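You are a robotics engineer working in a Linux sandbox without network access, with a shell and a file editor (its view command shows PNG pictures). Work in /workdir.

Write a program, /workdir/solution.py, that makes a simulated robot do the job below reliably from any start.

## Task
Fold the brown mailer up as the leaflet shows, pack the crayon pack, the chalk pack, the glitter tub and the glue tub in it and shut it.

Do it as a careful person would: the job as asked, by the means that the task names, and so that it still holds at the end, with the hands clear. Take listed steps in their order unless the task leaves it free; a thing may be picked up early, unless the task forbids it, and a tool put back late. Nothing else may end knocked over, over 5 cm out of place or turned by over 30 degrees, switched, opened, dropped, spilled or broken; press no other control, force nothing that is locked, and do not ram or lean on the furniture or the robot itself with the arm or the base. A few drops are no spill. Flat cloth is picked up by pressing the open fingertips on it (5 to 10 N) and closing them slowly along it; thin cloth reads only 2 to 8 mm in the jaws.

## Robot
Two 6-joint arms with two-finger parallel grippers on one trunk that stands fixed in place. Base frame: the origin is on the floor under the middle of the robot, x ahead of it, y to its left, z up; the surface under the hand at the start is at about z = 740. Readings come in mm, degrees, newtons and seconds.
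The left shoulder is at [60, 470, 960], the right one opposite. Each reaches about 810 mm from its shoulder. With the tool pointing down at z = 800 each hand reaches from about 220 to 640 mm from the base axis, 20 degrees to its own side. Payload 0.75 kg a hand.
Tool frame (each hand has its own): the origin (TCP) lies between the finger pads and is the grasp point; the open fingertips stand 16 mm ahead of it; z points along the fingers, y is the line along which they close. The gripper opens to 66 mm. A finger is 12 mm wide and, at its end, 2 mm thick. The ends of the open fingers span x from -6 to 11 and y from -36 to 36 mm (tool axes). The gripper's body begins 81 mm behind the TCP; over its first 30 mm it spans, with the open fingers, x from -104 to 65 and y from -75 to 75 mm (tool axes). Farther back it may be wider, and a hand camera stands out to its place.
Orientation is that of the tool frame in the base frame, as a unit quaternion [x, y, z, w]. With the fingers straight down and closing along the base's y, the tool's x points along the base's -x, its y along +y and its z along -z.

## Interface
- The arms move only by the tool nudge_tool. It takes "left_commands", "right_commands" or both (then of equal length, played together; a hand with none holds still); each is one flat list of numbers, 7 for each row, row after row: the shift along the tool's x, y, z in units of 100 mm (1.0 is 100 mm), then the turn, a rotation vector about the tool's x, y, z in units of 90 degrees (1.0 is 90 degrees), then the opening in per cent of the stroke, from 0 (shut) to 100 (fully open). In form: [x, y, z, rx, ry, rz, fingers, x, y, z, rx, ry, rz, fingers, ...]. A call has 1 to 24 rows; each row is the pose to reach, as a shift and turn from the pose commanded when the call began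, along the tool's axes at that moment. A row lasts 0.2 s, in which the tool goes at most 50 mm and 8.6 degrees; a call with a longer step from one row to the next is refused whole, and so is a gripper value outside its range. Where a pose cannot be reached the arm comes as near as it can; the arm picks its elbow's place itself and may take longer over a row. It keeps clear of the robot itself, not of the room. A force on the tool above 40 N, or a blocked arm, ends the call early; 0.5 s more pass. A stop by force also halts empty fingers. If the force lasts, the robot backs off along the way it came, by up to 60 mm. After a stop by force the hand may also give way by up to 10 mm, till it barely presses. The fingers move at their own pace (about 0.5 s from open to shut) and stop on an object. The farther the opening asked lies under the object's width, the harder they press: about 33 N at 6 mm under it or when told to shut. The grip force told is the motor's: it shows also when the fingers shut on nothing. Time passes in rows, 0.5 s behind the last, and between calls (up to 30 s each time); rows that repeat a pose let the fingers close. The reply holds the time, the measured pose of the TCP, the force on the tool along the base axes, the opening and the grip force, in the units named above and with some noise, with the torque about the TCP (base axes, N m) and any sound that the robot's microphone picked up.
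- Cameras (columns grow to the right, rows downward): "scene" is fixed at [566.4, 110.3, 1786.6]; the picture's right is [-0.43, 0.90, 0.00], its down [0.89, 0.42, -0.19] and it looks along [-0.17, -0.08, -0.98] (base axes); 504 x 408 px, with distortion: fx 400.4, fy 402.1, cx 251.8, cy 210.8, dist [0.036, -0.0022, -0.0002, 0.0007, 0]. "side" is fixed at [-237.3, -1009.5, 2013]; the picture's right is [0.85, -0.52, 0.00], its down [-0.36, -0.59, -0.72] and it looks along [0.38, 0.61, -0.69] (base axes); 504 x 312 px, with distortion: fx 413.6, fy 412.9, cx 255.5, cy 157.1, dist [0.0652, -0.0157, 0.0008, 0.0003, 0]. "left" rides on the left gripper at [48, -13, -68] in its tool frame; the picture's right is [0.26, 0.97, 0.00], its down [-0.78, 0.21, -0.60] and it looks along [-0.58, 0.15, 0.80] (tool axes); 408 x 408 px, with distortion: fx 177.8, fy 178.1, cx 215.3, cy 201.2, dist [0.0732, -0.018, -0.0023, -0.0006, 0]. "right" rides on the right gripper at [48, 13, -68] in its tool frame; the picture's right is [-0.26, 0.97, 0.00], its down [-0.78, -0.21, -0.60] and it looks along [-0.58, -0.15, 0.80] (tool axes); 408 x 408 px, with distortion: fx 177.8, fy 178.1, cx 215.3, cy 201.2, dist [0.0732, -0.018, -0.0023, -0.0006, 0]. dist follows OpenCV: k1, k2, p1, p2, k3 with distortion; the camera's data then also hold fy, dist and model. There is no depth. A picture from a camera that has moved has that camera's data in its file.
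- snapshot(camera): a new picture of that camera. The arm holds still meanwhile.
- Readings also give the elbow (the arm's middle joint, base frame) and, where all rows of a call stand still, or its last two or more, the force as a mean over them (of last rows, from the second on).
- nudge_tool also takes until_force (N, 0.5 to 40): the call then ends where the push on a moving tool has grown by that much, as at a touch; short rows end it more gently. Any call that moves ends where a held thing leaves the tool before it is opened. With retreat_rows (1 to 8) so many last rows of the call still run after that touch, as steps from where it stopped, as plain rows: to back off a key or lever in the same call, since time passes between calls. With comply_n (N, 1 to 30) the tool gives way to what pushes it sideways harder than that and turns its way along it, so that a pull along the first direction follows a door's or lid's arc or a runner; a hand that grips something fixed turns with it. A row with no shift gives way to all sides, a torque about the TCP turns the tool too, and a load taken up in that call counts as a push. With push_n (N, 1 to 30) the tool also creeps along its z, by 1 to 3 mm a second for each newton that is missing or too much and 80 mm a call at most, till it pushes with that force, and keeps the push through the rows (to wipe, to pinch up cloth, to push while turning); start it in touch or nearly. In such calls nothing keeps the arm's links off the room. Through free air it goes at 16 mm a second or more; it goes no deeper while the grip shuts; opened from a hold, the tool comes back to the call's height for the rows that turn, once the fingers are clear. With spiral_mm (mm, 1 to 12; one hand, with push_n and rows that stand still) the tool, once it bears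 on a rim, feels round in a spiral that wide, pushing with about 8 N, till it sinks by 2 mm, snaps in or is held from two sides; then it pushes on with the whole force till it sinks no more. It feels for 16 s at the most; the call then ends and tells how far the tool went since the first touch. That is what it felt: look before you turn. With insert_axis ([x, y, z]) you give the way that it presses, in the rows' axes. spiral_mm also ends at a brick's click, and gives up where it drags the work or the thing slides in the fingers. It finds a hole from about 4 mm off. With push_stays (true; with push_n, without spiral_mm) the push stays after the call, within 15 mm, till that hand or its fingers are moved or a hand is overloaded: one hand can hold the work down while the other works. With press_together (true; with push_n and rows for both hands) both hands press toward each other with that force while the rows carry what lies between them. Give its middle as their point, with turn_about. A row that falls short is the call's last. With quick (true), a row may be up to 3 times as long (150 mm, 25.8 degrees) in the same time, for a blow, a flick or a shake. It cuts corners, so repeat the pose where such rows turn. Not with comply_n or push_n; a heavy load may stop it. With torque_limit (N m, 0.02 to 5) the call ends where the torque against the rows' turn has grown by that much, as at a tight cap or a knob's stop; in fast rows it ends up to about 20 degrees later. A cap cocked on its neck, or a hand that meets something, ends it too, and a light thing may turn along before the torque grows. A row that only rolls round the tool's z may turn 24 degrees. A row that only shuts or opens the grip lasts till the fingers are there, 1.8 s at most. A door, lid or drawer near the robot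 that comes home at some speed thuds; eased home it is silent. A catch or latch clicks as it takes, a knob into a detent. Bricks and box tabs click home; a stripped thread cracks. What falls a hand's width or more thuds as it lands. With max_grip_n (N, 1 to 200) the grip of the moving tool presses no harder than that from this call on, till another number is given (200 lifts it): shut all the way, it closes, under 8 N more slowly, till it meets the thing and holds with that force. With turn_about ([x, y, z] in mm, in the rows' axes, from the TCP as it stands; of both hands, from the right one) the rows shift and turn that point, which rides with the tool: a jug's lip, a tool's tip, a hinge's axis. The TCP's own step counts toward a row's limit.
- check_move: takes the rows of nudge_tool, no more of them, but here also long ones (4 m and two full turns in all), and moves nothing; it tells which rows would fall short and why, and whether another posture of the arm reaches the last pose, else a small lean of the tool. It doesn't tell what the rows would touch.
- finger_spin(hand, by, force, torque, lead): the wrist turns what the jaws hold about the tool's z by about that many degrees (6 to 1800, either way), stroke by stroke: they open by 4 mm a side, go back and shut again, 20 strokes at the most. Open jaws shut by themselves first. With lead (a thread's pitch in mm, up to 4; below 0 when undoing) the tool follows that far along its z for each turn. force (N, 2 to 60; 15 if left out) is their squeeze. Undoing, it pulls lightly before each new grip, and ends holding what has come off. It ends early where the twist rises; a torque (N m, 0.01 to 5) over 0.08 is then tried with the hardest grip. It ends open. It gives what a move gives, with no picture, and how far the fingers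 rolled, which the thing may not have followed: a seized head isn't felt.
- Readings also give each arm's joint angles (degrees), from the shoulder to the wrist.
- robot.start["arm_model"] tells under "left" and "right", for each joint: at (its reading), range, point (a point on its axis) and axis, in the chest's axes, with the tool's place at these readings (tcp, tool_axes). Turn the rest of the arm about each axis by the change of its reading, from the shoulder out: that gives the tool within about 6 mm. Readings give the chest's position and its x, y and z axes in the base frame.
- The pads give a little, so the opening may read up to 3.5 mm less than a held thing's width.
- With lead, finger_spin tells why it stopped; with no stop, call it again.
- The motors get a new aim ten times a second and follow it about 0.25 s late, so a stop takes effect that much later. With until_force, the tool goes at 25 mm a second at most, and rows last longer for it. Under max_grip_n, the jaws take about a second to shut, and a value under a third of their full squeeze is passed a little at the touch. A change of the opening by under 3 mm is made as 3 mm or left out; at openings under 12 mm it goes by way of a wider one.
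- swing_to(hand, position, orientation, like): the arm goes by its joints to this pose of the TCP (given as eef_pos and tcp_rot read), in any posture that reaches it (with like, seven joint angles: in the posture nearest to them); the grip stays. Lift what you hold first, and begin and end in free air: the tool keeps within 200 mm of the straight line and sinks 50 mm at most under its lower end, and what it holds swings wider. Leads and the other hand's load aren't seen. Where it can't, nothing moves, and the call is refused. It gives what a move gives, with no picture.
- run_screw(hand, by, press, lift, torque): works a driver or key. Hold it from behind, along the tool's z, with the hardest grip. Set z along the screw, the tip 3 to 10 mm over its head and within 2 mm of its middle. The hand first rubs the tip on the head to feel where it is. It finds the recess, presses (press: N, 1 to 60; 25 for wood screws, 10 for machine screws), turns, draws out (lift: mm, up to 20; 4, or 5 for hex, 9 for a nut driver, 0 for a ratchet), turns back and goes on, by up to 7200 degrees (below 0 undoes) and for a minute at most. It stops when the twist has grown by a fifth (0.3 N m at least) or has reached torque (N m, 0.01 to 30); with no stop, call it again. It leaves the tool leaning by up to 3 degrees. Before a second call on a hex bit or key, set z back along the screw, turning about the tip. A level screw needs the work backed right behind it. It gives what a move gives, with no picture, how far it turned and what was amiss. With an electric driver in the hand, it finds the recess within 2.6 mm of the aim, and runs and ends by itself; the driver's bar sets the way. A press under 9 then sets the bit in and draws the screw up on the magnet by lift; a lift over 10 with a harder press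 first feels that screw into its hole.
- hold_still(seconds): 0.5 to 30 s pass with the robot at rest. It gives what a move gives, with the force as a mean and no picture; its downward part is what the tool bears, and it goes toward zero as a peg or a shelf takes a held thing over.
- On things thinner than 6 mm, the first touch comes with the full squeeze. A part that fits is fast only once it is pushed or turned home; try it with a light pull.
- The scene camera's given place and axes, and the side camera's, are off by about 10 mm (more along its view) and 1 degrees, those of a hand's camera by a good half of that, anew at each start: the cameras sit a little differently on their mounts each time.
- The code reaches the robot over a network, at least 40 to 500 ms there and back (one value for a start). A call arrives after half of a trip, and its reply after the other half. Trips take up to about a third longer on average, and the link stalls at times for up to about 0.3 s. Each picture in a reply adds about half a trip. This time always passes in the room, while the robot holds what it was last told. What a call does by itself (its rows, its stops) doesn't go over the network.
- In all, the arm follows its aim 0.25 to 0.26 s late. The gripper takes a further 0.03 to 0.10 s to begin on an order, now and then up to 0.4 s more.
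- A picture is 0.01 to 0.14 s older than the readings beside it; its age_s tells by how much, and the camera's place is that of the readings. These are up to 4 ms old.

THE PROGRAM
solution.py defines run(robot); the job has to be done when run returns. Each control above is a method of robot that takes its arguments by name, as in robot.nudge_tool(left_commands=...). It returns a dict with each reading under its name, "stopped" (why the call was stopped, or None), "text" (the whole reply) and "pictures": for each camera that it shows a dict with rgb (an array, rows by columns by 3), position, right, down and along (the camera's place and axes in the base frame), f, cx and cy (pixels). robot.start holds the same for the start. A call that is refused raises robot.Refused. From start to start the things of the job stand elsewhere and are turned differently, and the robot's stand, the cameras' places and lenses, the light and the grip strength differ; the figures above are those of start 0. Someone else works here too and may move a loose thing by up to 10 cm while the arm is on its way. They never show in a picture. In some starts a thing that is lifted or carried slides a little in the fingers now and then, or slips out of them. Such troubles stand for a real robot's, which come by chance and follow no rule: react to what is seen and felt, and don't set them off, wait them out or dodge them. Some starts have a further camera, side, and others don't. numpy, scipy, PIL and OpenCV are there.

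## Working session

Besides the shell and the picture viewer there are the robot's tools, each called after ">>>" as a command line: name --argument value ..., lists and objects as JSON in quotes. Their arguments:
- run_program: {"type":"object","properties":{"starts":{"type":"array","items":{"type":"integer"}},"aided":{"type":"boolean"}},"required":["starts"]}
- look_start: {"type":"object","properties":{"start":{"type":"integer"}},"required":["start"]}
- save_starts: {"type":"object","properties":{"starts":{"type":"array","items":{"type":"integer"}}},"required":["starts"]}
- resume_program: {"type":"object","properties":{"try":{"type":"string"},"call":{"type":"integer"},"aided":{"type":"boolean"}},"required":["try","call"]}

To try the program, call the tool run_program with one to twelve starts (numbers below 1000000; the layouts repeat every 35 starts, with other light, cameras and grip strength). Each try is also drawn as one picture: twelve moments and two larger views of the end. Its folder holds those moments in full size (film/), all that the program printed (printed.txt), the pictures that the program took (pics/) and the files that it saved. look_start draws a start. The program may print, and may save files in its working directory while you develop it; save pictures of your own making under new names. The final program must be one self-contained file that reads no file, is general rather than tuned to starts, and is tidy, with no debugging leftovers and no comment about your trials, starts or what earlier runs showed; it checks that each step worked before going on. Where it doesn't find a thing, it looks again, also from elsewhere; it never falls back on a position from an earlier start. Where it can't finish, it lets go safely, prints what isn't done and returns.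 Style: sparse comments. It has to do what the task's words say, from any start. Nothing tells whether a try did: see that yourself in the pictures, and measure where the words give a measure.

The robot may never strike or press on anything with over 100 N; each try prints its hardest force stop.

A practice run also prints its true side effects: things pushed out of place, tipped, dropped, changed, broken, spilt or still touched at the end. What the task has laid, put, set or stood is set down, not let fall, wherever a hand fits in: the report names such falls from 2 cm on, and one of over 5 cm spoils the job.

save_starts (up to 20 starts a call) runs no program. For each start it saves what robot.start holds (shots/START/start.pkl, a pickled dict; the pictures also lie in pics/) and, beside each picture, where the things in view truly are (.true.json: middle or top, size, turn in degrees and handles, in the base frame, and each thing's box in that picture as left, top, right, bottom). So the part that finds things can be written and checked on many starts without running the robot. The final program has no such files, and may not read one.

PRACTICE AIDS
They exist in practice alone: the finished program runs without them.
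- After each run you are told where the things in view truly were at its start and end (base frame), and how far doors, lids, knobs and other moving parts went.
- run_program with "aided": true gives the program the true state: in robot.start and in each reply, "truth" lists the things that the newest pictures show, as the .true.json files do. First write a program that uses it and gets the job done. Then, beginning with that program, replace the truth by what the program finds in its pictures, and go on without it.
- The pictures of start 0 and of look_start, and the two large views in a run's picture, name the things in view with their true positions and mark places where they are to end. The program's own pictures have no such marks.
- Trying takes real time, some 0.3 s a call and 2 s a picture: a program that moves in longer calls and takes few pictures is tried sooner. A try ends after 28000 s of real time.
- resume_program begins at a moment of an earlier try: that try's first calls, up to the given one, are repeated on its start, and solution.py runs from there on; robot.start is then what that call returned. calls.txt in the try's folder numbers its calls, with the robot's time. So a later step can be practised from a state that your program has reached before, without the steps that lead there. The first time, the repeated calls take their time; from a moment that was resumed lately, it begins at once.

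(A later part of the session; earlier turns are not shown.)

```bash
cd /workdir && cat src/task.py src/main.py
```

```text
# ---------------------------------------------------------------- looking and travelling

CLEAR = 1010.0


class Job(Rig):
    def __init__(self, robot):
        super().__init__(robot)
        self.box = self.tray = self.held = None
        self.scene_mount, self.white = np.zeros(6), {}
        self.goods, self.doubts = {}, {}

    def view(self, arm=None):
        camera = arm.name if arm else "scene"
        view = View(self.robot.snapshot(camera=camera)["pictures"][camera], arm, self.white.get(camera))
        view.pose = view.placed(arm.mount, arm.cal) if arm else view.placed(self.scene_mount)
        return view

    def see(self, arm=None):
        """Find the mailer anew, and the angles of the creases that are in doubt. Returns the nearest view."""
        views = [self.view(each) for each in ([arm, None] if arm else [None])]
        for view in views:
            for points in [thing.corners(1.25) for thing in self.goods.values()] + self.box.label(view.pose[0]):
                view.leave_out(points)
        start = self.box.moved(dz=TABLE - self.box.z)
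        loose = {name: (max(start.angles[name] - 35, -60 * (name == "lid")), start.angles[name] + 35)
                 for name in ("front", "back", "lid", ("outer", 1), ("outer", -1)) if start.angles[name] not in (0, 90)} | self.doubts
        fit = lambda m, hinges: match_edges(views, match_shape(views, m, hinges), hinges)
        agreement = lambda m: np.mean([view.agreement(m) for view in views])
        box = fit(start, self.doubts)
        if agreement(box) < 0.965:
            box = max(box, fit(start, loose), key=lambda m: agreement(m) + 0.015 * (m is box))
        if agreement(box) < 0.92:
            box = max(box, fit(search_place(views[-1], start), self.doubts), key=agreement)
        if agreement(box) < 0.75:
            raise Failed("the mailer does not look as it should")
        self.box, self.doubts = box, {} if arm else self.doubts
        return views[0]

    def expect(self, angles):
        self.box = self.box.bent(angles)

    def park(self, arm, height=0):
        self.travel(arm, (np.array([250, -600.0 * arm.sign, CLEAR]), DOWN), height, OPEN)

    def aside(self, arm):
        self.go(arm, (np.array([370, self.box.y - 300 * arm.sign, TABLE + 200]), rot(UP, 25 * arm.sign) @ DOWN))

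    def go(self, arm, pose):
        """Travel by the shortest way that keeps well clear of the mailer; the hand may back off along itself at each end."""
        opening, pose = (*pose, arm.opening)[2], pose[:2]
        best = np.inf, None
        for height, out, into in product((0, TABLE + 110, TABLE + 190, CLEAR), (0, 70), (0, 70)):
            start = backed(arm.aim, out)
            way = [start][:out] + arm.route(backed(pose, into), height, start=start) + [pose][:into]
            rows = subdivide((*arm.aim, opening, NO_LOAD), [(*each[:2], opening) for each in way], 42, 8)
            if len(rows) < best[0] and arm.room(rows) >= 0:
                gaps = self.box.gaps(hand_points([arm.aim] + rows, max(opening, arm.opening))).reshape(len(rows) + 1, -1).min(1)
                cost = len(rows) + (np.maximum(24 - gaps, 0) ** 2).sum() / 8
                if cost < best[0] and gaps.min() > min(5, gaps[0] - 2, gaps[-1] - 2):
                    best = cost, way
        if not best[1]:
            raise Failed(f"the {arm.name} hand finds no free way")
        self.move(arm, [(*each[:2], opening, NO_LOAD) for each in best[1]], hold=2, free=True)
        self.anchor(arm)

    def merit(self, arm, parts, shape={}):
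        """How well a way keeps off the joints' limits and the table, and in its first two parts the hand's body off the mailer."""
        rows = lambda parts: subdivide((*parts[0][0][:2], 0, NO_LOAD), sum(parts, []), 30, 7)
        room = arm.room(rows(parts))
        body = np.vstack([p + BODY @ axes.T for p, axes, *_ in rows(parts[:2])])
        camera = min((p + BODY[BODY[:, 0] < -60] @ axes.T)[:, 2].min() for p, axes, *_ in rows(parts))
        return room - 100 if room < 0 else min(15, room, self.box.bent(shape).distance(body) - 6, camera - TABLE - 6)

    def begin(self, arm, way, *choices, shape={}):
        """Take the choices with the most room (the last one small), go to the way's start, look, and lay it out anew."""
        before = self.box
        options = list(product(*choices))
        if len(options) > 1:
            options = [max(options, key=lambda o: self.merit(arm, way(before, *o), shape) - abs(o[-1]) / 10)]
        self.go(arm, way(before, *options[0])[0][0])
        self.see(arm)
        if self.box.apart(before) > 14:
            raise Failed("the mailer has moved")
        return way(self.box, *options[0])

    def kept_clear(self, m):
        """The mailer, moved off the robot's stand and the tray if it would touch them."""
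        points = np.vstack(m.rings())
        dx, low = max(0, 126 - points[:, 0].min()), points[points[:, 2] < TABLE + 25]
        return m.moved(dx, next((dy for dy in range(0, 200, 3) if self.tray.distance(low + [dx, dy, 0]) > 7), 0))

    def places_to(self, x, y, yaw, start=None):
        b = start or self.box
        n = int(max(abs(yaw - b.yaw) / 8, np.hypot(x - b.x, y - b.y) / 30)) + 2
        return [self.kept_clear(b.moved((x - b.x) * t, (y - b.y) * t, (yaw - b.yaw) * t)) for t in np.arange(1, n + 1) / n]

    def survey_poses(self, arm, blank):
        """Hand poses of many orientations, each where its camera shows the most of the blank."""
        start = View(self.robot.start["pictures"][arm.name])
        p, axes = Arm(arm.name, self.robot.start).reading
        eye, look = axes.T @ (start.given[0] - p), axes.T @ start.given[1]
        edges = blank(0, 0) + SAMPLES[:, 1:3] @ blank.axes.T[:2]
        poses = []
        for twist, outward, sideways, height in ((0, 5, 0, 170), (-55, 30, 20, 110), (-105, 15, -10, 120),
                                                 (0, 40, -15, 90), (55, 10, -25, 110), (105, 30, 10, 120)):
            best = 0, None
            for x, y in product(range(290, 521, 38), np.arange(-300, 201, 50) + blank.y):
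                p = np.array([x, y, TABLE + height])
                axes = rot(UP, heading(p - arm.shoulder)) @ spin([sideways, -outward, 0]) @ rot(UP, twist) @ DOWN
                if arm.solve(p, axes, 8) is None or (p - 120 * axes[:, 2])[0] < 250:
                    continue
                pose = p + axes @ eye, axes @ look
                seen = start.holds(start.project(edges, pose), 40) & ((edges - pose[0]) @ pose[1][:, 2] > 0)
                best = max(best, (seen @ (1 / np.linalg.norm(edges - pose[0], axis=1)), (p, axes)), key=lambda b: b[0])
            poses += [best[1]] * bool(best[0])
        return poses

    def survey(self):
        """Find the flat mailer and the tray, and measure the arms' and cameras' errors on the mailer."""
        self.box = None
        for arm in self.arms:
            self.anchor(arm)
            self.park(arm, CLEAR)
        scene = self.view()
        blank, score = match_blank(scene, np.arange(-270, 90, 4), (350, 150), 400)
        if score < 0.5:
            raise Failed("the flat mailer is not to be seen")
        views = {arm: [] for arm in self.arms}
        for arm in self.arms:
            for pose in self.survey_poses(arm, blank):
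                self.travel(arm, pose, TABLE + 120)
                views[arm].append(self.view(arm))
            self.park(arm)
        self.scene_mount, blank = calibrate(self.arms, scene, [v for pair in zip(*views.values()) for v in pair], blank)
        self.white = {arm.name: tuple(np.median([view.white for view in views[arm]], 0)) for arm in self.arms}
        self.white["scene"] = scene.white
        for arm in self.arms:
            arm.aim = arm.pose
        self.box, self.tray = blank, find_tray(self.view())
        self.see()
        if self.box.apart(blank) > 5:
            raise Failed("the mailer has moved")


# ---------------------------------------------------------------- the whole job

def held_at(station, hold, step, *arguments):
    """A step that needs the mailer at a station, held by the right hand."""
    def whole(job):
        bring(job, station)
        hold(job)
        step(job, *arguments)
    return whole


def pin_left(job):
    pin(job, -1)


STEPS = (
    ("finding the mailer", Job.survey),
    ("the front wall", fold_front),
    ("raising the tuck flap", lift_tuck),
    ("the back wall", fold_back),
    ("raising the right inner wall", held_at(RIGHT_OUT, pin_left, prise, ("inner", 1), 11, 42, -10)),
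    ("the right front ear", held_at(RIGHT_OUT, pin_left, push_ear, ("front ear", 1))),
    ("the right back ear", held_at(RIGHT_OUT, pin_left, push_ear, ("back ear", 1))),
    ("the right outer wall", held_at(RIGHT_OUT, pin_left, raise_side, 1, 0)),
    ("rolling the right wall", held_at(RIGHT_OUT, prop, roll_side, 1, 6)),
    ("pressing home the right wall", held_at(RIGHT_OUT, prop, press_side, 1)),
    ("the right wing", held_at(RIGHT_OUT, prop, fold_wing, 1, 120, (45,))),
    ("leaning the lid back", held_at(LEFT_OUT, saddle, lean_lid)),
    ("the left front ear", held_at(LEFT_OUT, saddle, squeeze, ("front ear", -1), -105.5, (-32, -40), 27)),
    ("the left back ear", held_at(LEFT_OUT, saddle, squeeze, ("back ear", -1), 106.5, (20, 26, 32), 27)),
    ("the left outer wall", held_at(LEFT_OUT, saddle, raise_side, -1, -22)),
    ("rolling the left wall", held_at(LEFT_OUT, saddle, roll_side, -1, 2)),
    ("pressing home the left wall", held_at(LEFT_OUT, saddle, press_side, -1)),
    ("the tuck flap", held_at(LEFT_OUT, saddle, swivel, "tuck", -64, (-70,), 40, 134)),
    ("the left wing", held_at(LEFT_OUT, saddle, fold_wing, -1, 112, (30, 34, 38, 45))),
    *((f"packing the {name}", partial(pack, name=name)) for name in GOODS),
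    ("shutting the lid", shut),
)


def withdraw(job):
    """Ease both hands off whatever they touch and take them out of the way."""
    for arm in job.arms:
        for back in (70, 35, 0):
            try:
                if arm is job.right and job.held:
                    lift_off(job)
                else:
                    job.let_go(arm, back, min(OPEN, arm.width + 14))
                job.park(arm, CLEAR)
                job.anchor(arm)
                break
            except Failed:
                continue


def attempt(job, name, step):
    for again in range(4):
        try:
            if again and job.tray:
                job.see()
            step(job)
            return True
        except (Failed, job.robot.Refused) as problem:
            print(f"{name}: {problem}")
            withdraw(job)
    return False


def run(robot):
    job = Job(robot)
    for index, (name, step) in enumerate(STEPS):
        if not attempt(job, name, step):
            print("Not done:", ", ".join(name for name, _ in STEPS[index:]))
            return
    withdraw(job)
```

```bash
cd /workdir && cat src/pack.py src/dev.py
```

```text
# ---------------------------------------------------------------- packing

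# Where each thing comes down in the mailer and where it is let go, as (u, v). The chalk pack nudges the crayon pack aside.
SLOTS = {"crayon pack": ((-44, 4), (-44, 4)), "chalk pack": ((14, 4), (-5, 4)),
         "glitter tub": ((47, 26), (47, 26)), "glue tub": ((47, -16), (47, -16))}
GRIP_DEPTH = 12
UPRIGHT, LEANING = (0, 10, -10, 20, -20), (30, -30, 38, -38)


def in_mailer(job, thing):
    return np.all(np.abs(job.box.local(thing.foot)[:2]) < (90, 58))


def standing(job, thing, x, y, yaw):
    """The thing on what lies under a place: the mailer's floor, the tray or the table."""
    there = thing.at(x, y, TABLE, yaw)
    return thing.at(x, y, job.box.z + 3 if in_mailer(job, there) else TABLE + 4 * (job.tray.distance(there.foot) < 0), yaw)


def in_slot(job, name, which, turn=0):
    return GOODS[name].at(*job.box(*SLOTS[name][which], 3), job.box.yaw + turn)


def grasp(thing, tilt, lift=0, width=None):
    """The hand across a thing's width, leaning along its length."""
    across, length = thing.axes[:, 0], thing.axes[:, 1]
    point = thing.foot + (thing.height - GRIP_DEPTH + lift) * UP
    return (*put(fingertip(), point, tool_axes(length * sin(tilt) - UP * cos(tilt), across)), width)


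def finger_gap(job, thing):
    """The free width beside a thing where the fingers come down."""
    sides = (thing.foot + oblong(thing.width, 16) @ thing.axes.T[:2]) * [1, 1, 0]
    others = [other.distance(sides) for other in job.goods.values() if other.distance(thing.foot * [1, 1, 0]) > 0]
    return min(others + [abs(job.tray.distance(side)) for side in sides])


def carrying_way(job, arm, start, end, tilt):
    """The roomiest way, low over the table, higher near the mailer and round the front of its lid, with its merit."""
    box, turn, best = job.box, wrap(end.yaw - start.yaw), (-np.inf, None)
    (u0, v0, _), (u1, v1, _) = box.local(start.foot), box.local(end.foot)
    lid = np.array([point for point in np.vstack(box.rings()) if point[2] > TABLE + 72])
    for bends in ([], [(np.clip(u0, -170, 170), -35), (u1, -35)], [(u0, -35), (u1, -35)]):
        line = np.array([box(u, v) for u, v in ((u0, v0), *bends, (u1, v1))])
        run = np.r_[0, np.cumsum(np.linalg.norm(np.diff(line, axis=0), axis=1))]
        places = [start.at(*(np.interp(t * run[-1], run, line[:, i]) for i in (0, 1)), TABLE + 38, start.yaw + turn * t)
                  for t in np.linspace(0, 1, int(max(run[-1] / 22, abs(turn) / 7)) + 3)]
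        near = lambda each: in_mailer(job, each) or box.distance(each.corners()) < 60
        places = [each.at(each.x, each.y, TABLE + 78, each.yaw) if near(each) else each for each in places]
        way = [grasp(each, tilt) for each in places]
        gap = min(box.distance(hand_points(way[1:-1], start.width)), *(each.distance(lid) for each in places[1:-1]))
        merit = min(arm.room(way), gap / 2, 8)
        if merit > best[0] + 0.5:
            best = merit, way
    return best


def grasp_merit(job, arm, thing, tilt):
    poses = [grasp(thing, tilt, lift) for lift in (0, 40, 78)]
    farther = poses[0][0] + 10 * unit(thing.foot - arm.shoulder), poses[0][1]
    room = min(arm.room([farther] + poses), 12)
    if room > 0 and job.box.distance(thing.corners()) < 160:
        body = np.vstack([p + BODY @ axes.T for p, axes, _ in poses])
        room = min(room, job.box.distance(body) - 1, 3 * job.box.distance(hand_points(poses[:1], thing.width + 6)) + 14)
    return room


def grasps(job, arm, thing, tilt, every=180):
    """A thing's turns that the hand can take it in, with their merits."""
    turned = [thing.at(*thing.foot, thing.yaw + turn) for turn in range(0, 360, every if thing.round else 180)]
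    return [(merit, each) for each in turned for merit in [grasp_merit(job, arm, each, tilt)] if merit > 2]


def plan_transfer(job, arm, thing, place, tilts=UPRIGHT):
    """The best (start, goal, tilt) for taking a thing to a place, or None."""
    options = [(min(a, b) + min(finger_gap(job, start), 18) / 2 - abs(tilt) / 10 - abs(wrap(goal.yaw - start.yaw)) / 90, start, goal, tilt)
               for tilt in tilts for (a, start), (b, goal) in product(grasps(job, arm, thing, tilt, 30), grasps(job, arm, place, tilt))]
    options.sort(key=lambda option: -option[0])
    return next((option[1:] for option in options if carrying_way(job, arm, *option[1:])[0] > 3), None)


def plan_packing(job, name, thing):
    return plan_transfer(job, job.left, thing, in_slot(job, name, 0))


def free_places(job, name, thing):
    """Where else a thing can be put down on the table or the tray, those between the arms first."""
    far = lambda place: max(np.linalg.norm(np.subtract(place[:2], arm.shoulder[:2])) for arm in job.arms)
    places = list(product(range(270, 471, 20), range(-100, 441, 20), (90, 0, 135, 45)))
    places += [(*(job.tray.foot + job.tray.axes @ [a, b, 0])[:2], job.tray.yaw) for a in (-40, 40) for b in (-44, 44)]
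    for place in sorted(places, key=lambda place: far(place) + 40 * (place[0] < 280)):
        there = standing(job, thing, *place)
        corners = there.corners()
        rim = [job.tray.distance(corner * [1, 1, 0]) for corner in corners]
        others = [other.distance(corners) for key, other in job.goods.items() if key != name]
        if (min(rim) > 22 or max(rim) < -22) and min(others, default=99) > 25 and corners[:, 0].min() > 243:
            if thing.distance(there.foot) > 0 and not in_mailer(job, there) and job.box.distance(corners) > 32:
                yield there


def plan_relay(job, name, thing):
    """A hand, and its transfer of the thing to a place that serves the left hand better."""
    takes = lambda arm, tilts, there: any(grasps(job, arm, there, tilt, 30) for tilt in tilts)
    packable, nearer = partial(plan_packing, job, name), partial(takes, job.left, LEANING)
    for arm, tilts, serves in ((job.right, UPRIGHT + LEANING, packable), (job.left, LEANING, packable), (job.right, UPRIGHT, nearer)):
        for there in free_places(job, name, thing) if takes(arm, tilts, thing) else ():
            plan = plan_transfer(job, arm, thing, there, tilts)
            if plan and serves(there):
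                return arm, plan
    raise Failed(f"the {name} cannot be brought into the left hand's reach")


def seek(job, name):
    """Look for the goods from above; for the wanted one farther off and with the hands' cameras if need be."""
    job.aside(job.left)
    job.park(job.right)
    view, keys = job.see(), list(GOODS)
    job.goods.update({key: in_slot(job, key, 1) for key in keys[:keys.index(name)]})
    for key in keys[keys.index(name):]:
        known, kind = job.goods.pop(key, None), GOODS[key]
        for near, reach in ((known, 30), (known or kind.at(*job.tray.foot, 0), 150), (kind.at(400, 0, TABLE, 0), 450)):
            found = near and find_good(view, key, near, reach)
            if found:
                job.goods[key] = standing(job, found, found.x, found.y, found.yaw)
                break
    for arm, (x, y), reach in ((job.left, job.box(0, 0)[:2], 85), (job.right, (400, -250), 260), (job.right, (340, -30), 260)):
        if name not in job.goods:
            job.go(arm, (np.array([x, y, TABLE + 200]), rot(UP, 45 * arm.sign) @ DOWN, OPEN))
            found = find_good(job.view(arm), name, GOODS[name].at(x, y, TABLE + 2, 0), reach, arm is job.left)
            if found:
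                job.goods[name] = standing(job, found, found.x, found.y, found.yaw)
            job.park(arm)
    need(name in job.goods, f"the {name} is not to be seen")


def pick(job, arm, name, thing, tilt):
    """Close in on a thing, look by look, and take it. Returns it as taken, or None."""
    inside = in_mailer(job, thing)
    width = min(OPEN, thing.width + (9 if inside else np.clip(2 * finger_gap(job, thing) - 16, 7, 28)))
    job.go(arm, grasp(thing, tilt, 75, width))
    for reach, lift in ((24, 24), (9, 0)):
        found = find_good(job.view(arm), name, thing, reach, inside)
        if not found or abs(wrap(found.yaw - thing.yaw)) > 20 or arm.room([grasp(found, tilt, each) for each in (0, 40)]) < 0:
            break
        thing = found
        if lift:
            job.arrive(arm, [grasp(thing, tilt, lift)], 1.5)
            continue
        job.move(arm, [grasp(thing, tilt, each) for each in (18, 0)], step=6, hold=2)
        if (arm.pose[0] - arm.aim[0])[2] < 7.5:
            job.grip(arm, thing.width - 8, rows=5, force=12)
            if abs(arm.width - thing.width + 1) < 4.5:
                return thing
    job.let_go(arm, 60, width)
    return None


def transfer(job, arm, name, start, goal, tilt):
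    """Take a thing to its goal. Returns whether it got there."""
    thing = pick(job, arm, name, start, tilt)
    if not thing:
        return False
    holds = lambda: arm.width > thing.width - 6
    way, end = carrying_way(job, arm, thing, goal, tilt)[1], goal
    try:
        job.move(arm, way[:1], step=15)
        if holds():
            job.move(arm, way[1:], step=28, turn=7, hold=2, free=True)
        if holds() and in_mailer(job, goal):
            turn, before = goal.yaw - job.box.yaw, job.box
            job.goods[name] = goal.at(*arm.tip() + (GRIP_DEPTH - goal.height) * UP, goal.yaw)
            job.see(arm)
            need(job.box.apart(before) < 25, "the mailer has moved")
            goal, end = in_slot(job, name, 0, turn), in_slot(job, name, 1, turn)
            job.arrive(arm, [grasp(goal, tilt, lift) for lift in (75, 30)], 1.5)
        arrived = holds()
        if arrived:
            job.move(arm, [grasp(each, tilt, lift) for each, lift in ((goal, 4), (end, 3), (end, -1.5))], step=7, hold=2)
    except Failed:
        if holds():
            job.move(arm, way[::-1] + [grasp(thing, tilt, -1)], step=20, hold=2)
            job.goods[name] = thing
        raise
    p, axes = arm.aim
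    job.move(arm, [(p, axes, thing.width + 6)] * 4 + [(p + 85 * UP, axes)], step=15, max_grip_n=200)
    job.goods[name] = end
    return arrived


def packed(job, name, thing):
    return thing and np.linalg.norm(thing.corners()[:, None] - in_slot(job, name, 1).corners(), axis=2).min(1).max() < 14


def pack(job, name):
    release(job)
    for _ in range(5):
        seek(job, name)
        thing = job.goods[name]
        plan = not packed(job, name, thing) and plan_packing(job, name, thing)
        if not plan and in_mailer(job, thing):
            return
        if not plan:
            arm, relay = plan_relay(job, name, thing)
            arrived = transfer(job, arm, name, *relay)
            job.park(job.right)
            plan = arrived and plan_packing(job, name, job.goods[name])
        if plan and transfer(job, job.left, name, *plan):
            if packed(job, name, find_good(job.view(job.left), name, job.goods[name], 20, True)):
                return
    seek(job, name)
    need(in_mailer(job, job.goods[name]), f"the {name} did not get into the mailer")


# ================================================================ DEV
import pickle, glob, os, time, traceback, sys
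np.set_printoptions(precision=1, suppress=True, linewidth=170)
SHORT = lambda k: ''.join(w[0] for w in k[13:].split())
FULL = {}
for _k in NAMES[1:]:
    _side, _n = ('', _k) if isinstance(_k, str) else ('right ' if _k[1] > 0 else 'left ', _k[0])
    FULL[_k] = 'brown mailer ' + _side + {'front': 'front wall', 'back': 'back wall', 'tuck': 'tuck flap', 'outer': 'outer wall', 'top': 'wall top', 'inner': 'inner wall', 'wing': 'lid wing'}.get(_n, _n)


def note(*a):
    with open('log.txt', 'a') as f: print(*a, file=f)


def caller(skip=('see', 'begin', 'move', 'grip', 'arrive', 'go', 'logged_see', 'logged_move', 'caller', 'need', 'let_go', 'bear_on', 'logged_need')):
    f = sys._getframe(1)
    while f.f_code.co_name in skip: f = f.f_back
    return f.f_code.co_name


class Spy:
    def __init__(s, robot):
        s.robot, s.start, s.Refused, s.n, s.last = robot, robot.start, robot.Refused, 0, robot.start
        s.truth = {t['name']: t for t in robot.start.get('truth', [])}
        s.fresh = set(s.truth)

    def __getattr__(s, name):
        def call(**kw):
            r = getattr(s.robot, name)(**kw)
            s.n += 1
            if 'left_eef_pos' in r: s.last = r
            if name == 'snapshot':
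                s.truth.update({t['name']: t for t in r.get('truth', [])}); s.fresh |= {t['name'] for t in r.get('truth', [])}
            else: s.fresh = set()
            if r.get('stopped'): note('  STOP', s.n, r['stopped'][:110])
            for line in r['text'].split('\n'):
                if not line.startswith(('clock', 'left_', 'right_', 'chest', 'left joints', 'right joints', 'taken', 'stopped in', 'stops so far', 'every row')):
                    note('  TXT', s.n, line[:200])
            return r
        return call


def freeze(x):
    if isinstance(x, (Mailer, Thing)): return ('@' + type(x).__name__, dict(vars(x)))
    if isinstance(x, dict): return {k: freeze(v) for k, v in x.items()}
    return x


def thaw(x):
    if isinstance(x, tuple) and len(x) == 2 and isinstance(x[0], str) and x[0][0] == '@':
        o = object.__new__(globals()[x[0][1:]]); vars(o).update(x[1]); return o
    if isinstance(x, tuple) and len(x) and isinstance(x[0], str) and x[0] == 'Mailer': return Mailer(*x[1:])
    if isinstance(x, dict): return {k: thaw(v) for k, v in x.items()}
    return x


def ckpt(job, tag):
    spy = job.robot
    job.nudge(job.left, [(*job.left.sent, job.left.opening)])
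    st = dict(job={k: freeze(v) for k, v in vars(job).items() if k not in ('robot', 'left', 'right', 'arms')},
              arms=[dict(vars(a)) for a in job.arms], n=spy.n, tag=tag, truth=spy.truth)
    pickle.dump(st, open('ck_%09.2f_%d.pkl' % (spy.last['clock'], sum(spy.last['left_eef_pos'])), 'wb'))
    note('CKPT', tag, '| call', spy.n, 't %.0f' % spy.last['clock'], 'real %.0f' % (time.time() - T0))


def restore(robot):
    spy = Spy(robot)
    job = Job(spy)
    if robot.start['clock'] < 1: return job, None
    near = lambda f: abs(float(os.path.basename(f).split('_')[1]) - robot.start['clock'])
    sts = [pickle.load(open(f, 'rb')) for f in sorted(glob.glob('/workdir/runs/*/ck_*.pkl'))[::-1] if near(f) < 3]
    gap = lambda st: sum(np.abs(d['reading'][0] - a.reading[0]).sum() for d, a in zip(st['arms'], job.arms))
    st = min(sts, key=gap)
    note('resumed', st['tag'], 'gap %.1f' % gap(st))
    vars(job).update({k: thaw(v) for k, v in st['job'].items()})
    for a, d in zip(job.arms, st['arms']):
        vars(a).update(d); a.read(robot.start)
        if not a.load.any(): a.adrift = True
    spy.n = st['n']; spy.truth = {**st['truth'], **spy.truth}
    return job, st['tag']


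def state(job, worked=()):
    spy, m = job.robot, job.box
    if 'brown mailer' not in spy.fresh: return '(%.0f %.0f %.0f) ' % (m.x, m.y, m.yaw) + ' '.join('%s=%.0f' % (SHORT(FULL[k]), m.angles[k]) for k in worked)
    t = spy.truth['brown mailer']
    s = '(%.0f %.0f %.0f%s) d %.0f %.0f %.1f z%.1f ' % (*t['centre'][:2], t['yaw'], ' t%d' % t['tilt'] if t['tilt'] else '', m.x - t['centre'][0], m.y - t['centre'][1], wrap(m.yaw - t['yaw']), m.z - TABLE)
    last = vars(spy).setdefault('shown', {})
    for k, f in FULL.items():
        if f in spy.fresh:
            now = spy.truth[f]['now']; err = m.angles[k] - now
            if k in worked or abs(now - last.get(k, (0, 0))[0]) > 2.5 or abs(err - last.get(k, (0, 0))[1]) > 5:
                s += '%s=%.0f%s ' % (SHORT(f), now, '%+.0f' % err if abs(err) > 2.5 else ''); last[k] = now, err
    return s


def truth(job, *cams, tag=''):
    for c in cams or ('scene',): job.view(getattr(job, c, None))
    note(job.robot.n, 'T', tag, state(job))


def show(job, arm, tag='', side=0):
    p, axes = arm.pose
    note(job.robot.n, tag, arm.name[0], 'tip', job.box.local(arm.tip(side)), 'err', (p - arm.aim[0]) @ job.box.axes, 'f', arm.force @ job.box.axes, 'w', arm.width)


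ORACLE = False
LOG, MOVES, T0 = [], [], time.time()
_view, _see, _move = Job.view, Job.see, Rig.move


def logged_view(job, arm=None):
    view = _view(job, arm); spy = job.robot
    LOG.append(dict(n=spy.n, cam=arm.name if arm else 'scene', picture=view.picture, pose=view.pose, box=freeze(job.box), white=view.white,
                    truth={k: spy.truth[k] for k in spy.fresh}, arms=[(a.pose, a.width) for a in job.arms]))
    job.robot.__dict__.setdefault('views', []).append(view); del job.robot.views[:-2]
    return view


def logged_see(job, arm=None, again=False):
    worked, before, spy = dict(job.doubts), job.box, job.robot
    try: return _see(job, arm)
    finally:
        LOG[-1].update(worked=worked, fit=freeze(job.box), paired=bool(arm))
        note(spy.n, caller(), state(job, worked), '|', ' '.join('%.2f' % v.agreement(job.box) for v in spy.views[-1 - bool(arm):]))
        if ORACLE and 'brown mailer' in spy.fresh and not again:
            t = spy.truth['brown mailer']; true = Mailer(*t['centre'][:2], job.box.yaw + wrap(t['yaw'] - job.box.yaw), job.box.angles)
            wrong = {k: spy.truth[f]['now'] + 0.01 for k, f in FULL.items() if f in spy.fresh and abs(spy.truth[f]['now'] - job.box.angles[k]) > 14}
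            if wrong or true.apart(job.box) > 16:
                note('ORACLE', {SHORT(FULL[k]): '%.0f/%.0f' % (job.box.angles[k], a) for k, a in wrong.items()}, '%.0f' % true.apart(job.box))
                job.box = (before if true.apart(before) < 14 else true).bent({**job.box.angles, **wrong})
                return logged_see(job, arm, True)


def logged_move(job, arm, way, *a, **kw):
    try: _move(job, arm, way, *a, **kw)
    finally:
        MOVES.append(dict(n=job.robot.n, who=caller(), arm=arm.name, f=arm.force, aim=arm.aim, pose=arm.pose, load=arm.load, width=arm.width, opening=arm.opening, squeeze=arm.squeeze, box=freeze(job.box)))


_find = find_good
def find_good(view, name, near, reach, *a):
    t = _find(view, name, near, reach, *a); T = [e for e in LOG[-3:] if e['picture'] is view.picture][-1]['truth'].get(name)
    note(' ', 'find', name[:5], view.arm.name[0] if view.arm else 's', t and '(%.0f %.0f %.0f)' % (t.x, t.y, t.yaw),
         T and (t and 'd %.0f %.0f %.0f %.0f' % (*(t.foot + UP * t.height / 2 - T['centre']), 0 if t.round else wrap(t.yaw - T['yaw'], 180)) or T['centre']), T and T['tilt'] or '')
    return t


Job.view, Job.see, Rig.move = logged_view, logged_see, logged_move


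def run(robot):
    job, tag = restore(robot)
    names = [n for n, _ in STEPS]
    try:
        if 'experiment' in globals(): experiment(job, tag)
        for name, step in STEPS[names.index(tag) + 1 if tag in names else 0:]:
            for again in range(TRIES):
                try:
                    if again and job.tray: job.see()
                    step(job); break
                except (Failed, robot.Refused) as problem:
                    note('FAILED', job.robot.n, name, ':', problem, [f.name for f in traceback.extract_tb(sys.exc_info()[2])][1:])
                    if again + 1 < TRIES: withdraw(job)
                    if job.box: truth(job, 'left', 'scene')
            else:
                print('gave up:', name); break
            ckpt(job, name)
            if name == LAST: break
        else:
            withdraw(job); print('all done')
    except Exception:
        print(traceback.format_exc()[-900:]); note(traceback.format_exc())
    pickle.dump(LOG, open('log.pkl', 'wb')); pickle.dump(MOVES, open('moves.pkl', 'wb'))
```

```bash
cd /workdir && cat src/core.py
```

```text
"""Fold a roll-end mailer, pack four things from the tray into it and shut it.

Lengths are in mm and angles in degrees. The mailer's frame has u to its right,
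v from its front wall toward the lid and w up.
"""
import re
from functools import partial
from itertools import product, takewhile

import cv2
import numpy as np
from scipy.ndimage import map_coordinates
from scipy.spatial.transform import Rotation

TABLE = 740.0
OPEN = 66.0
UP = np.array([0.0, 0.0, 1.0])
DOWN = np.diag([-1.0, 1.0, -1.0])
UPPER_ARM, FOREARM, HAND = 305.9, 300.0, 199.7
JOINT_LOW = np.array([-170, -100, 8, -170, 9, -171])
JOINT_HIGH = np.array([170, 68.5, 174, 170, 124, 171])
FRICTION_LAG = np.array([0.1, 0.62, 0.4, 0.1, 0.1, 0.1])
JOINT_STIFFNESS = np.array([69, 265, 260, 60, 115, 60.0])
NO_LOAD = np.zeros(3)


def block(*spans):
    steps = [np.linspace(a, b, int((b - a) / 24) + 2) for a, b in spans]
    return np.stack(np.meshgrid(*steps), -1).reshape(-1, 3)


BODY = np.vstack([block((-28, 28), (-75, 75), (-110, -78)), block((28, 68), (-25, 25), (-95, -68)),
                  block((-125, -28), (-22, 22), (-150, -97)), block((-35, 35), (-30, 30), (-230, -110))])
FINGER = np.array([(x, y, 16 - h) for h in range(0, 75, 12) for x in (-0.7 - 0.365 * h, 9.3 + 0.2 * h)
                   for y in (0.1 * h, np.interp(h, (0, 36, 56, 76), (2.3, 18, 25, 28)))])


class Failed(Exception):
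    pass


# ---------------------------------------------------------------- geometry

def unit(v):
    v = np.asarray(v, float)
    return v / np.linalg.norm(v)


def sin(a):
    return np.sin(np.radians(a))


def cos(a):
    return np.cos(np.radians(a))


def heading(v):
    return np.degrees(np.arctan2(v[1], v[0]))


def wrap(a, period=360):
    return (a + period / 2) % period - period / 2


def spin(vector):
    return cv2.Rodrigues(np.radians(np.asarray(vector, float)))[0]


def rot(axis, angle):
    return spin(unit(axis) * angle)


def turn_between(a, b):
    return Rotation.from_matrix(b @ a.T).as_rotvec(degrees=True)


def tool_axes(along, closing):
    z = unit(along)
    x = unit(np.cross(closing, z))
    return np.column_stack([x, np.cross(z, x), z])


def fingertip(side=0, width=0.0):
    """The end of one finger's pad (side +-1), or the point between both, in the tool frame."""
    return np.array([4.3, side * width / 2, 16.0])


def hand_points(poses, width):
    finger = FINGER + [0, width / 2, 0]
    points = np.vstack([BODY, finger, finger * [1, -1, 1]])
    return np.vstack([p + points @ axes.T for p, axes, *_ in poses])


def put(local, point, axes):
    """The tool pose that brings a point of the tool frame to a point of the room."""
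    return np.asarray(point, float) - axes @ local, axes


def backed(pose, distance):
    return (pose[0] - distance * pose[1][:, 2], *pose[1:])


# ---------------------------------------------------------------- arms

class Arm:
    """One arm. Poses are true ones: the calibration and the joints' lag are allowed for here."""

    def __init__(self, name, reply):
        self.name = name
        self.sign = -1 if name == "left" else 1
        self.shoulder = np.array([60.0, -470.0 * self.sign, 960.0])
        self.cal = np.zeros(12)
        self.mount = np.zeros(6)
        self.lag = np.column_stack([FRICTION_LAG, np.zeros(6)])
        self.lag_cov = np.array([np.diag([0.25 * b, 0.3]) ** 2 for b in FRICTION_LAG])
        self.drag = np.zeros(6)
        self.opening = OPEN
        self.read(reply)
        self.restart()

    def read(self, reply):
        get = lambda key: np.array(reply[f"{self.name}_{key}"], float)
        self.q = get("joint angles")[[0, 1, 3, 4, 5, 6]]
        self.reading = get("eef_pos"), Rotation.from_quat(get("tcp_rot")).as_matrix()
        self.force = get("wrist_force")
        self.width = float(get("grip_width"))
        self.squeeze = float(get("grip_force"))

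    def restart(self):
        self.sent, self.aim, self.load, self.adrift = self.reading, self.pose, NO_LOAD, True
        self.drag[:] = 0
        self.lag[:, 1] = 0
        self.lag_cov[:, 1, 1] += 0.25

    @property
    def pose(self):
        return self.correct(self.q, *self.reading, self.cal)

    def tip(self, side=0):
        p, axes = self.pose
        return p + axes @ fingertip(side, self.width)

    def forward(self, q):
        out = np.array([cos(q[0]), self.sign * sin(q[0]), 0])
        upper = out * sin(q[1] + 11.3) + UP * cos(q[1] + 11.3)
        fore = out * sin(q[1] + q[2]) + UP * cos(q[1] + q[2])
        pitch = spin(self.sign * fore * q[3]) @ [-out[1], out[0], 0]
        z = spin(pitch * q[4]) @ fore
        y = spin(self.sign * z * q[5]) @ pitch
        return self.shoulder + UPPER_ARM * upper + FOREARM * fore + HAND * z, tool_axes(z, y)

    def inverse(self, p, axes):
        z = axes[:, 2]
        d = p - HAND * z - self.shoulder
        span = np.linalg.norm(d)
        if not 60 < span < 603:
            return None
        corner = lambda a, b: np.degrees(np.arccos((a * a + span * span - b * b) / (2 * a * span)))
        swept = lambda a, b, about: np.degrees(np.arctan2(np.cross(a, b) @ about, a @ b))
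        out = unit([d[0], d[1], 0])
        slope = np.degrees(np.arccos(d[2] / span))
        upper, lower = slope - corner(UPPER_ARM, FOREARM) - 11.3, slope + corner(FOREARM, UPPER_ARM)
        fore = out * sin(lower) + UP * cos(lower)
        pitch = unit(np.cross(fore, z))
        return np.array([self.sign * heading(d), upper, lower - upper,
                         swept(np.cross(UP, out), pitch, self.sign * fore), swept(fore, z, pitch),
                         swept(pitch, axes[:, 1], self.sign * z)])

    def correct(self, q, p, axes, cal):
        """Where a frame on the hand truly is, given where the motors read it."""
        (p0, a0), (p1, a1), base = self.forward(q), self.forward(q + cal[:6]), spin(cal[9:])
        change = a1 @ a0.T
        return self.shoulder + cal[6:9] + base @ (p1 + change @ (p - p0) - self.shoulder), base @ change @ axes

    def solve(self, p, axes, margin=0):
        base = spin(-self.cal[9:])
        q = self.inverse(self.shoulder + base @ (p - self.shoulder - self.cal[6:9]), base @ axes)
        if q is None:
            return None
        q -= self.cal[:6]
        return q if np.all((q > JOINT_LOW + margin) & (q < JOINT_HIGH - margin)) else None

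    def room(self, poses):
        """How far the worst pose of a way is from a joint's limit or the robot's plate; below 0 it won't do."""
        worst, q = np.inf, None
        for p, axes, *_ in poses:
            last, q = q, self.solve(p, axes)
            if q is None or last is not None and np.abs(q - last).max() > 150:
                return -1
            body = p + BODY @ axes.T
            plate = np.maximum(body[:, 0] - 186, body[:, 2] - 842).min()
            worst = min(worst, (q - JOINT_LOW).min(), (JOINT_HIGH - q).min(), plate)
        return worst

    def behind(self, pose, distance):
        """The pose backed off along the hand, as far as the arm gets."""
        return next((backed(pose, d) for d in range(distance, 0, -5) if self.room([backed(pose, d)]) > 2), pose)

    def loaded(self, p, axes, load, margin=-1.5):
        """The joints' aim that holds a pose while the fingertips push with a force."""
        q = self.solve(p, axes, margin)
        if q is None or not load.any():
            return q
        tips = np.array([a + b @ fingertip() for a, b in map(self.forward, q + np.vstack([np.zeros(6), 0.01 * np.eye(6)]))])
        levers = (tips[1:] - tips[0]) / 1000 / np.radians(0.01)
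        return q + np.degrees(levers @ load / JOINT_STIFFNESS)

    def commands(self, rows):
        """The poses to command, each led by the joints' friction lag, so that the hand follows the rows."""
        last, drag, out = self.loaded(*self.aim, self.load, -5), self.drag, []
        for p, axes, opening, load in rows:
            q = self.loaded(p, axes, load)
            if q is None:
                raise Failed(f"the {self.name} hand cannot reach {np.round(p)}")
            if last is not None:
                drag = np.clip(drag + (q - last) / 0.15, -1, 1)
            last = q
            out.append((*self.forward(q + self.lag[:, 0] * drag - self.lag[:, 1]), opening, drag))
        return out

    def learn_lag(self, travel):
        sent, reached = self.inverse(*self.sent), self.inverse(*self.reading)
        if sent is None or reached is None or np.abs(reached - sent).max() > 3:
            return
        for j, error in enumerate(reached - sent):
            cov, h = self.lag_cov[j], np.array([-self.drag[j], 1.0])
            cov[1, 1] += (0.05 + min(0.3, 0.0015 * travel)) ** 2
            gain = cov @ h / (h @ cov @ h + 0.1 ** 2)
            self.lag[j] += gain * (error - h @ self.lag[j])
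            cov -= np.outer(gain, h @ cov)

    def polar(self, p, axes):
        d = p - HAND * axes[:, 2] - self.shoulder
        local = rot(UP, -heading(d)) @ axes
        across = np.cross(-UP, local[:, 2])
        size = max(np.linalg.norm(across), 1e-9)
        lean = across / size * np.degrees(np.arctan2(size, -local[2, 2]))
        twist = heading((spin(-lean) @ local @ DOWN)[:, 0])
        return np.array([heading(d), np.hypot(d[0], d[1]), p[2], lean[0], lean[1], twist])

    def unpolar(self, c):
        axes = rot(UP, c[0]) @ spin([c[3], c[4], 0]) @ rot(UP, c[5]) @ DOWN
        rise, radius = c[2] - HAND * axes[2, 2] - self.shoulder[2], c[1]
        while True:
            p = self.shoulder + rot(UP, c[0]) @ [radius, 0, rise] + HAND * axes[:, 2]
            if radius < c[1] - 60 or self.solve(p, axes) is not None:
                return p, axes
            radius -= 3

    def route(self, goal, height=0, opening=None, start=None):
        """Waypoints up to a height, round the shoulder and down to the goal."""
        start, end = self.polar(*(start or self.aim)), self.polar(*goal[:2])
        above = [np.r_[c[:2], max(c[2], height), c[3:]] for c in (start, end)]
        way = []
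        for a, b in ((start, above[0]), above, (above[1], end)):
            shift = np.linalg.norm(self.unpolar(b)[0] - self.unpolar(a)[0])
            swing = abs(b[0] + b[5] - a[0] - a[5]) + np.linalg.norm(b[3:5] - a[3:5])
            n = int(np.ceil(max(shift / 36, swing / 7) - 0.01))
            way += [(*self.unpolar(a + (b - a) * i / n), opening, NO_LOAD) for i in range(1, n + 1)]
        return way[:-1] + [(*goal[:2], opening, NO_LOAD)]


def subdivide(start, way, step, turn):
    """Rows along waypoints (position, axes[, opening[, load]]); what is left out or None stays as it was."""
    p, axes, opening, load = start
    rows = []
    for waypoint in way:
        p1, axes1, opening1, load1 = (*waypoint, None, None)[:4]
        opening, load1 = opening if opening1 is None else opening1, load if load1 is None else load1
        swing = turn_between(axes, axes1)
        n = max(1, int(np.ceil(max(np.linalg.norm(p1 - p) / step, np.linalg.norm(swing) / turn,
                                   np.linalg.norm(load1 - load) / 5))))
        rows += [(p + (p1 - p) * t, spin(swing * t) @ axes, opening, load + (load1 - load) * t)
                 for t in np.arange(1, n + 1) / n]
        p, axes, load = p1, axes1, load1
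    return rows


class Rig:
    def __init__(self, robot):
        self.robot = robot
        self.left, self.right = Arm("left", robot.start), Arm("right", robot.start)
        self.arms = self.left, self.right
        self.clicks = 0

    def nudge(self, arm, order, **options):
        p0, axes0 = arm.sent
        rows = [float(x) for p, axes, opening, *_ in order
                for x in (*axes0.T @ (p - p0) / 100, *axes0.T @ turn_between(axes0, axes) / 90, 100 * opening / OPEN)]
        reply = self.robot.nudge_tool(**{f"{arm.name}_commands": rows}, **options)
        for each in self.arms:
            each.read(reply)
        self.clicks += reply["text"].count("click")
        return reply

    def anchor(self, arm):
        """Nudges count from the last command, which a stop changes: make it a known pose again."""
        (p, axes), q = arm.sent, arm.q
        if arm.adrift:
            arm.read(self.robot.swing_to(hand=arm.name, position=p.tolist(), like=[*q[:2], 0.0, *q[2:]],
                                         orientation=Rotation.from_matrix(axes).as_quat().tolist()))
            arm.adrift = False

    def move(self, arm, way, step=42, turn=8, hold=1, free=False, **options):
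        """Play waypoints; free says that the hand touches nothing at the end."""
        rows, origin = subdivide((*arm.aim, arm.opening, arm.load), way, step, turn), arm.aim[0]
        rows += rows[-1:] * hold
        while rows:
            order = self.within_limits(arm, rows)
            order = order[:int(np.ceil(len(order) / np.ceil(len(order) / 24)))]
            reply = self.nudge(arm, order, **options)
            slip = re.search(r"row (\d+).*left the tool", reply["stopped"] or "")
            *arm.sent, arm.opening, arm.drag, done = order[int(slip[1]) - 1 if slip else -1]
            if done:
                *arm.aim, _, arm.load = rows[done - 1]
            rows = rows[done:]
            for each in self.arms if reply["stopped"] else ():
                each.adrift = True
                if slip or each is not arm:
                    self.anchor(each)
            if not slip and (reply["stopped"] or "approached as far as" in reply["text"]):
                arm.restart()
                raise Failed(f"the {arm.name} hand was stopped")
        if free:
            arm.learn_lag(np.linalg.norm(arm.aim[0] - origin))

    @staticmethod
    def within_limits(arm, rows):
        """Commands in steps that a row can take, each with the number of rows that are done by then."""
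        last, out = (*arm.sent, arm.opening, NO_LOAD), []
        for done, (p, axes, opening, drag) in enumerate(arm.commands(rows)):
            pieces = subdivide(last, [(p, axes, opening)], 49, 8.5)
            out += [(*piece[:3], drag, done + (piece is pieces[-1])) for piece in pieces]
            last = p, axes, opening, NO_LOAD
        return out

    def travel(self, arm, goal, height=0, opening=None):
        self.move(arm, arm.route(goal, height, opening), hold=2, free=True)

    def arrive(self, arm, way, tolerance=0.8, step=14):
        """Move through free air and correct what the hand ends off by."""
        self.move(arm, way, step, hold=2, free=True)
        for _ in range(3):
            if np.linalg.norm(arm.pose[0] - way[-1][0]) > tolerance:
                arm.aim = arm.pose
                self.move(arm, way[-1:], hold=2, free=True)

    def grip(self, arm, opening, rows=3, force=200):
        self.move(arm, [(*arm.aim, opening)], hold=rows, max_grip_n=force)

    def let_go(self, arm, back, opening):
        self.move(arm, [(*arm.aim, opening, NO_LOAD)] * 3 + [arm.behind(arm.aim, back)], step=25, hold=0, max_grip_n=200)
```

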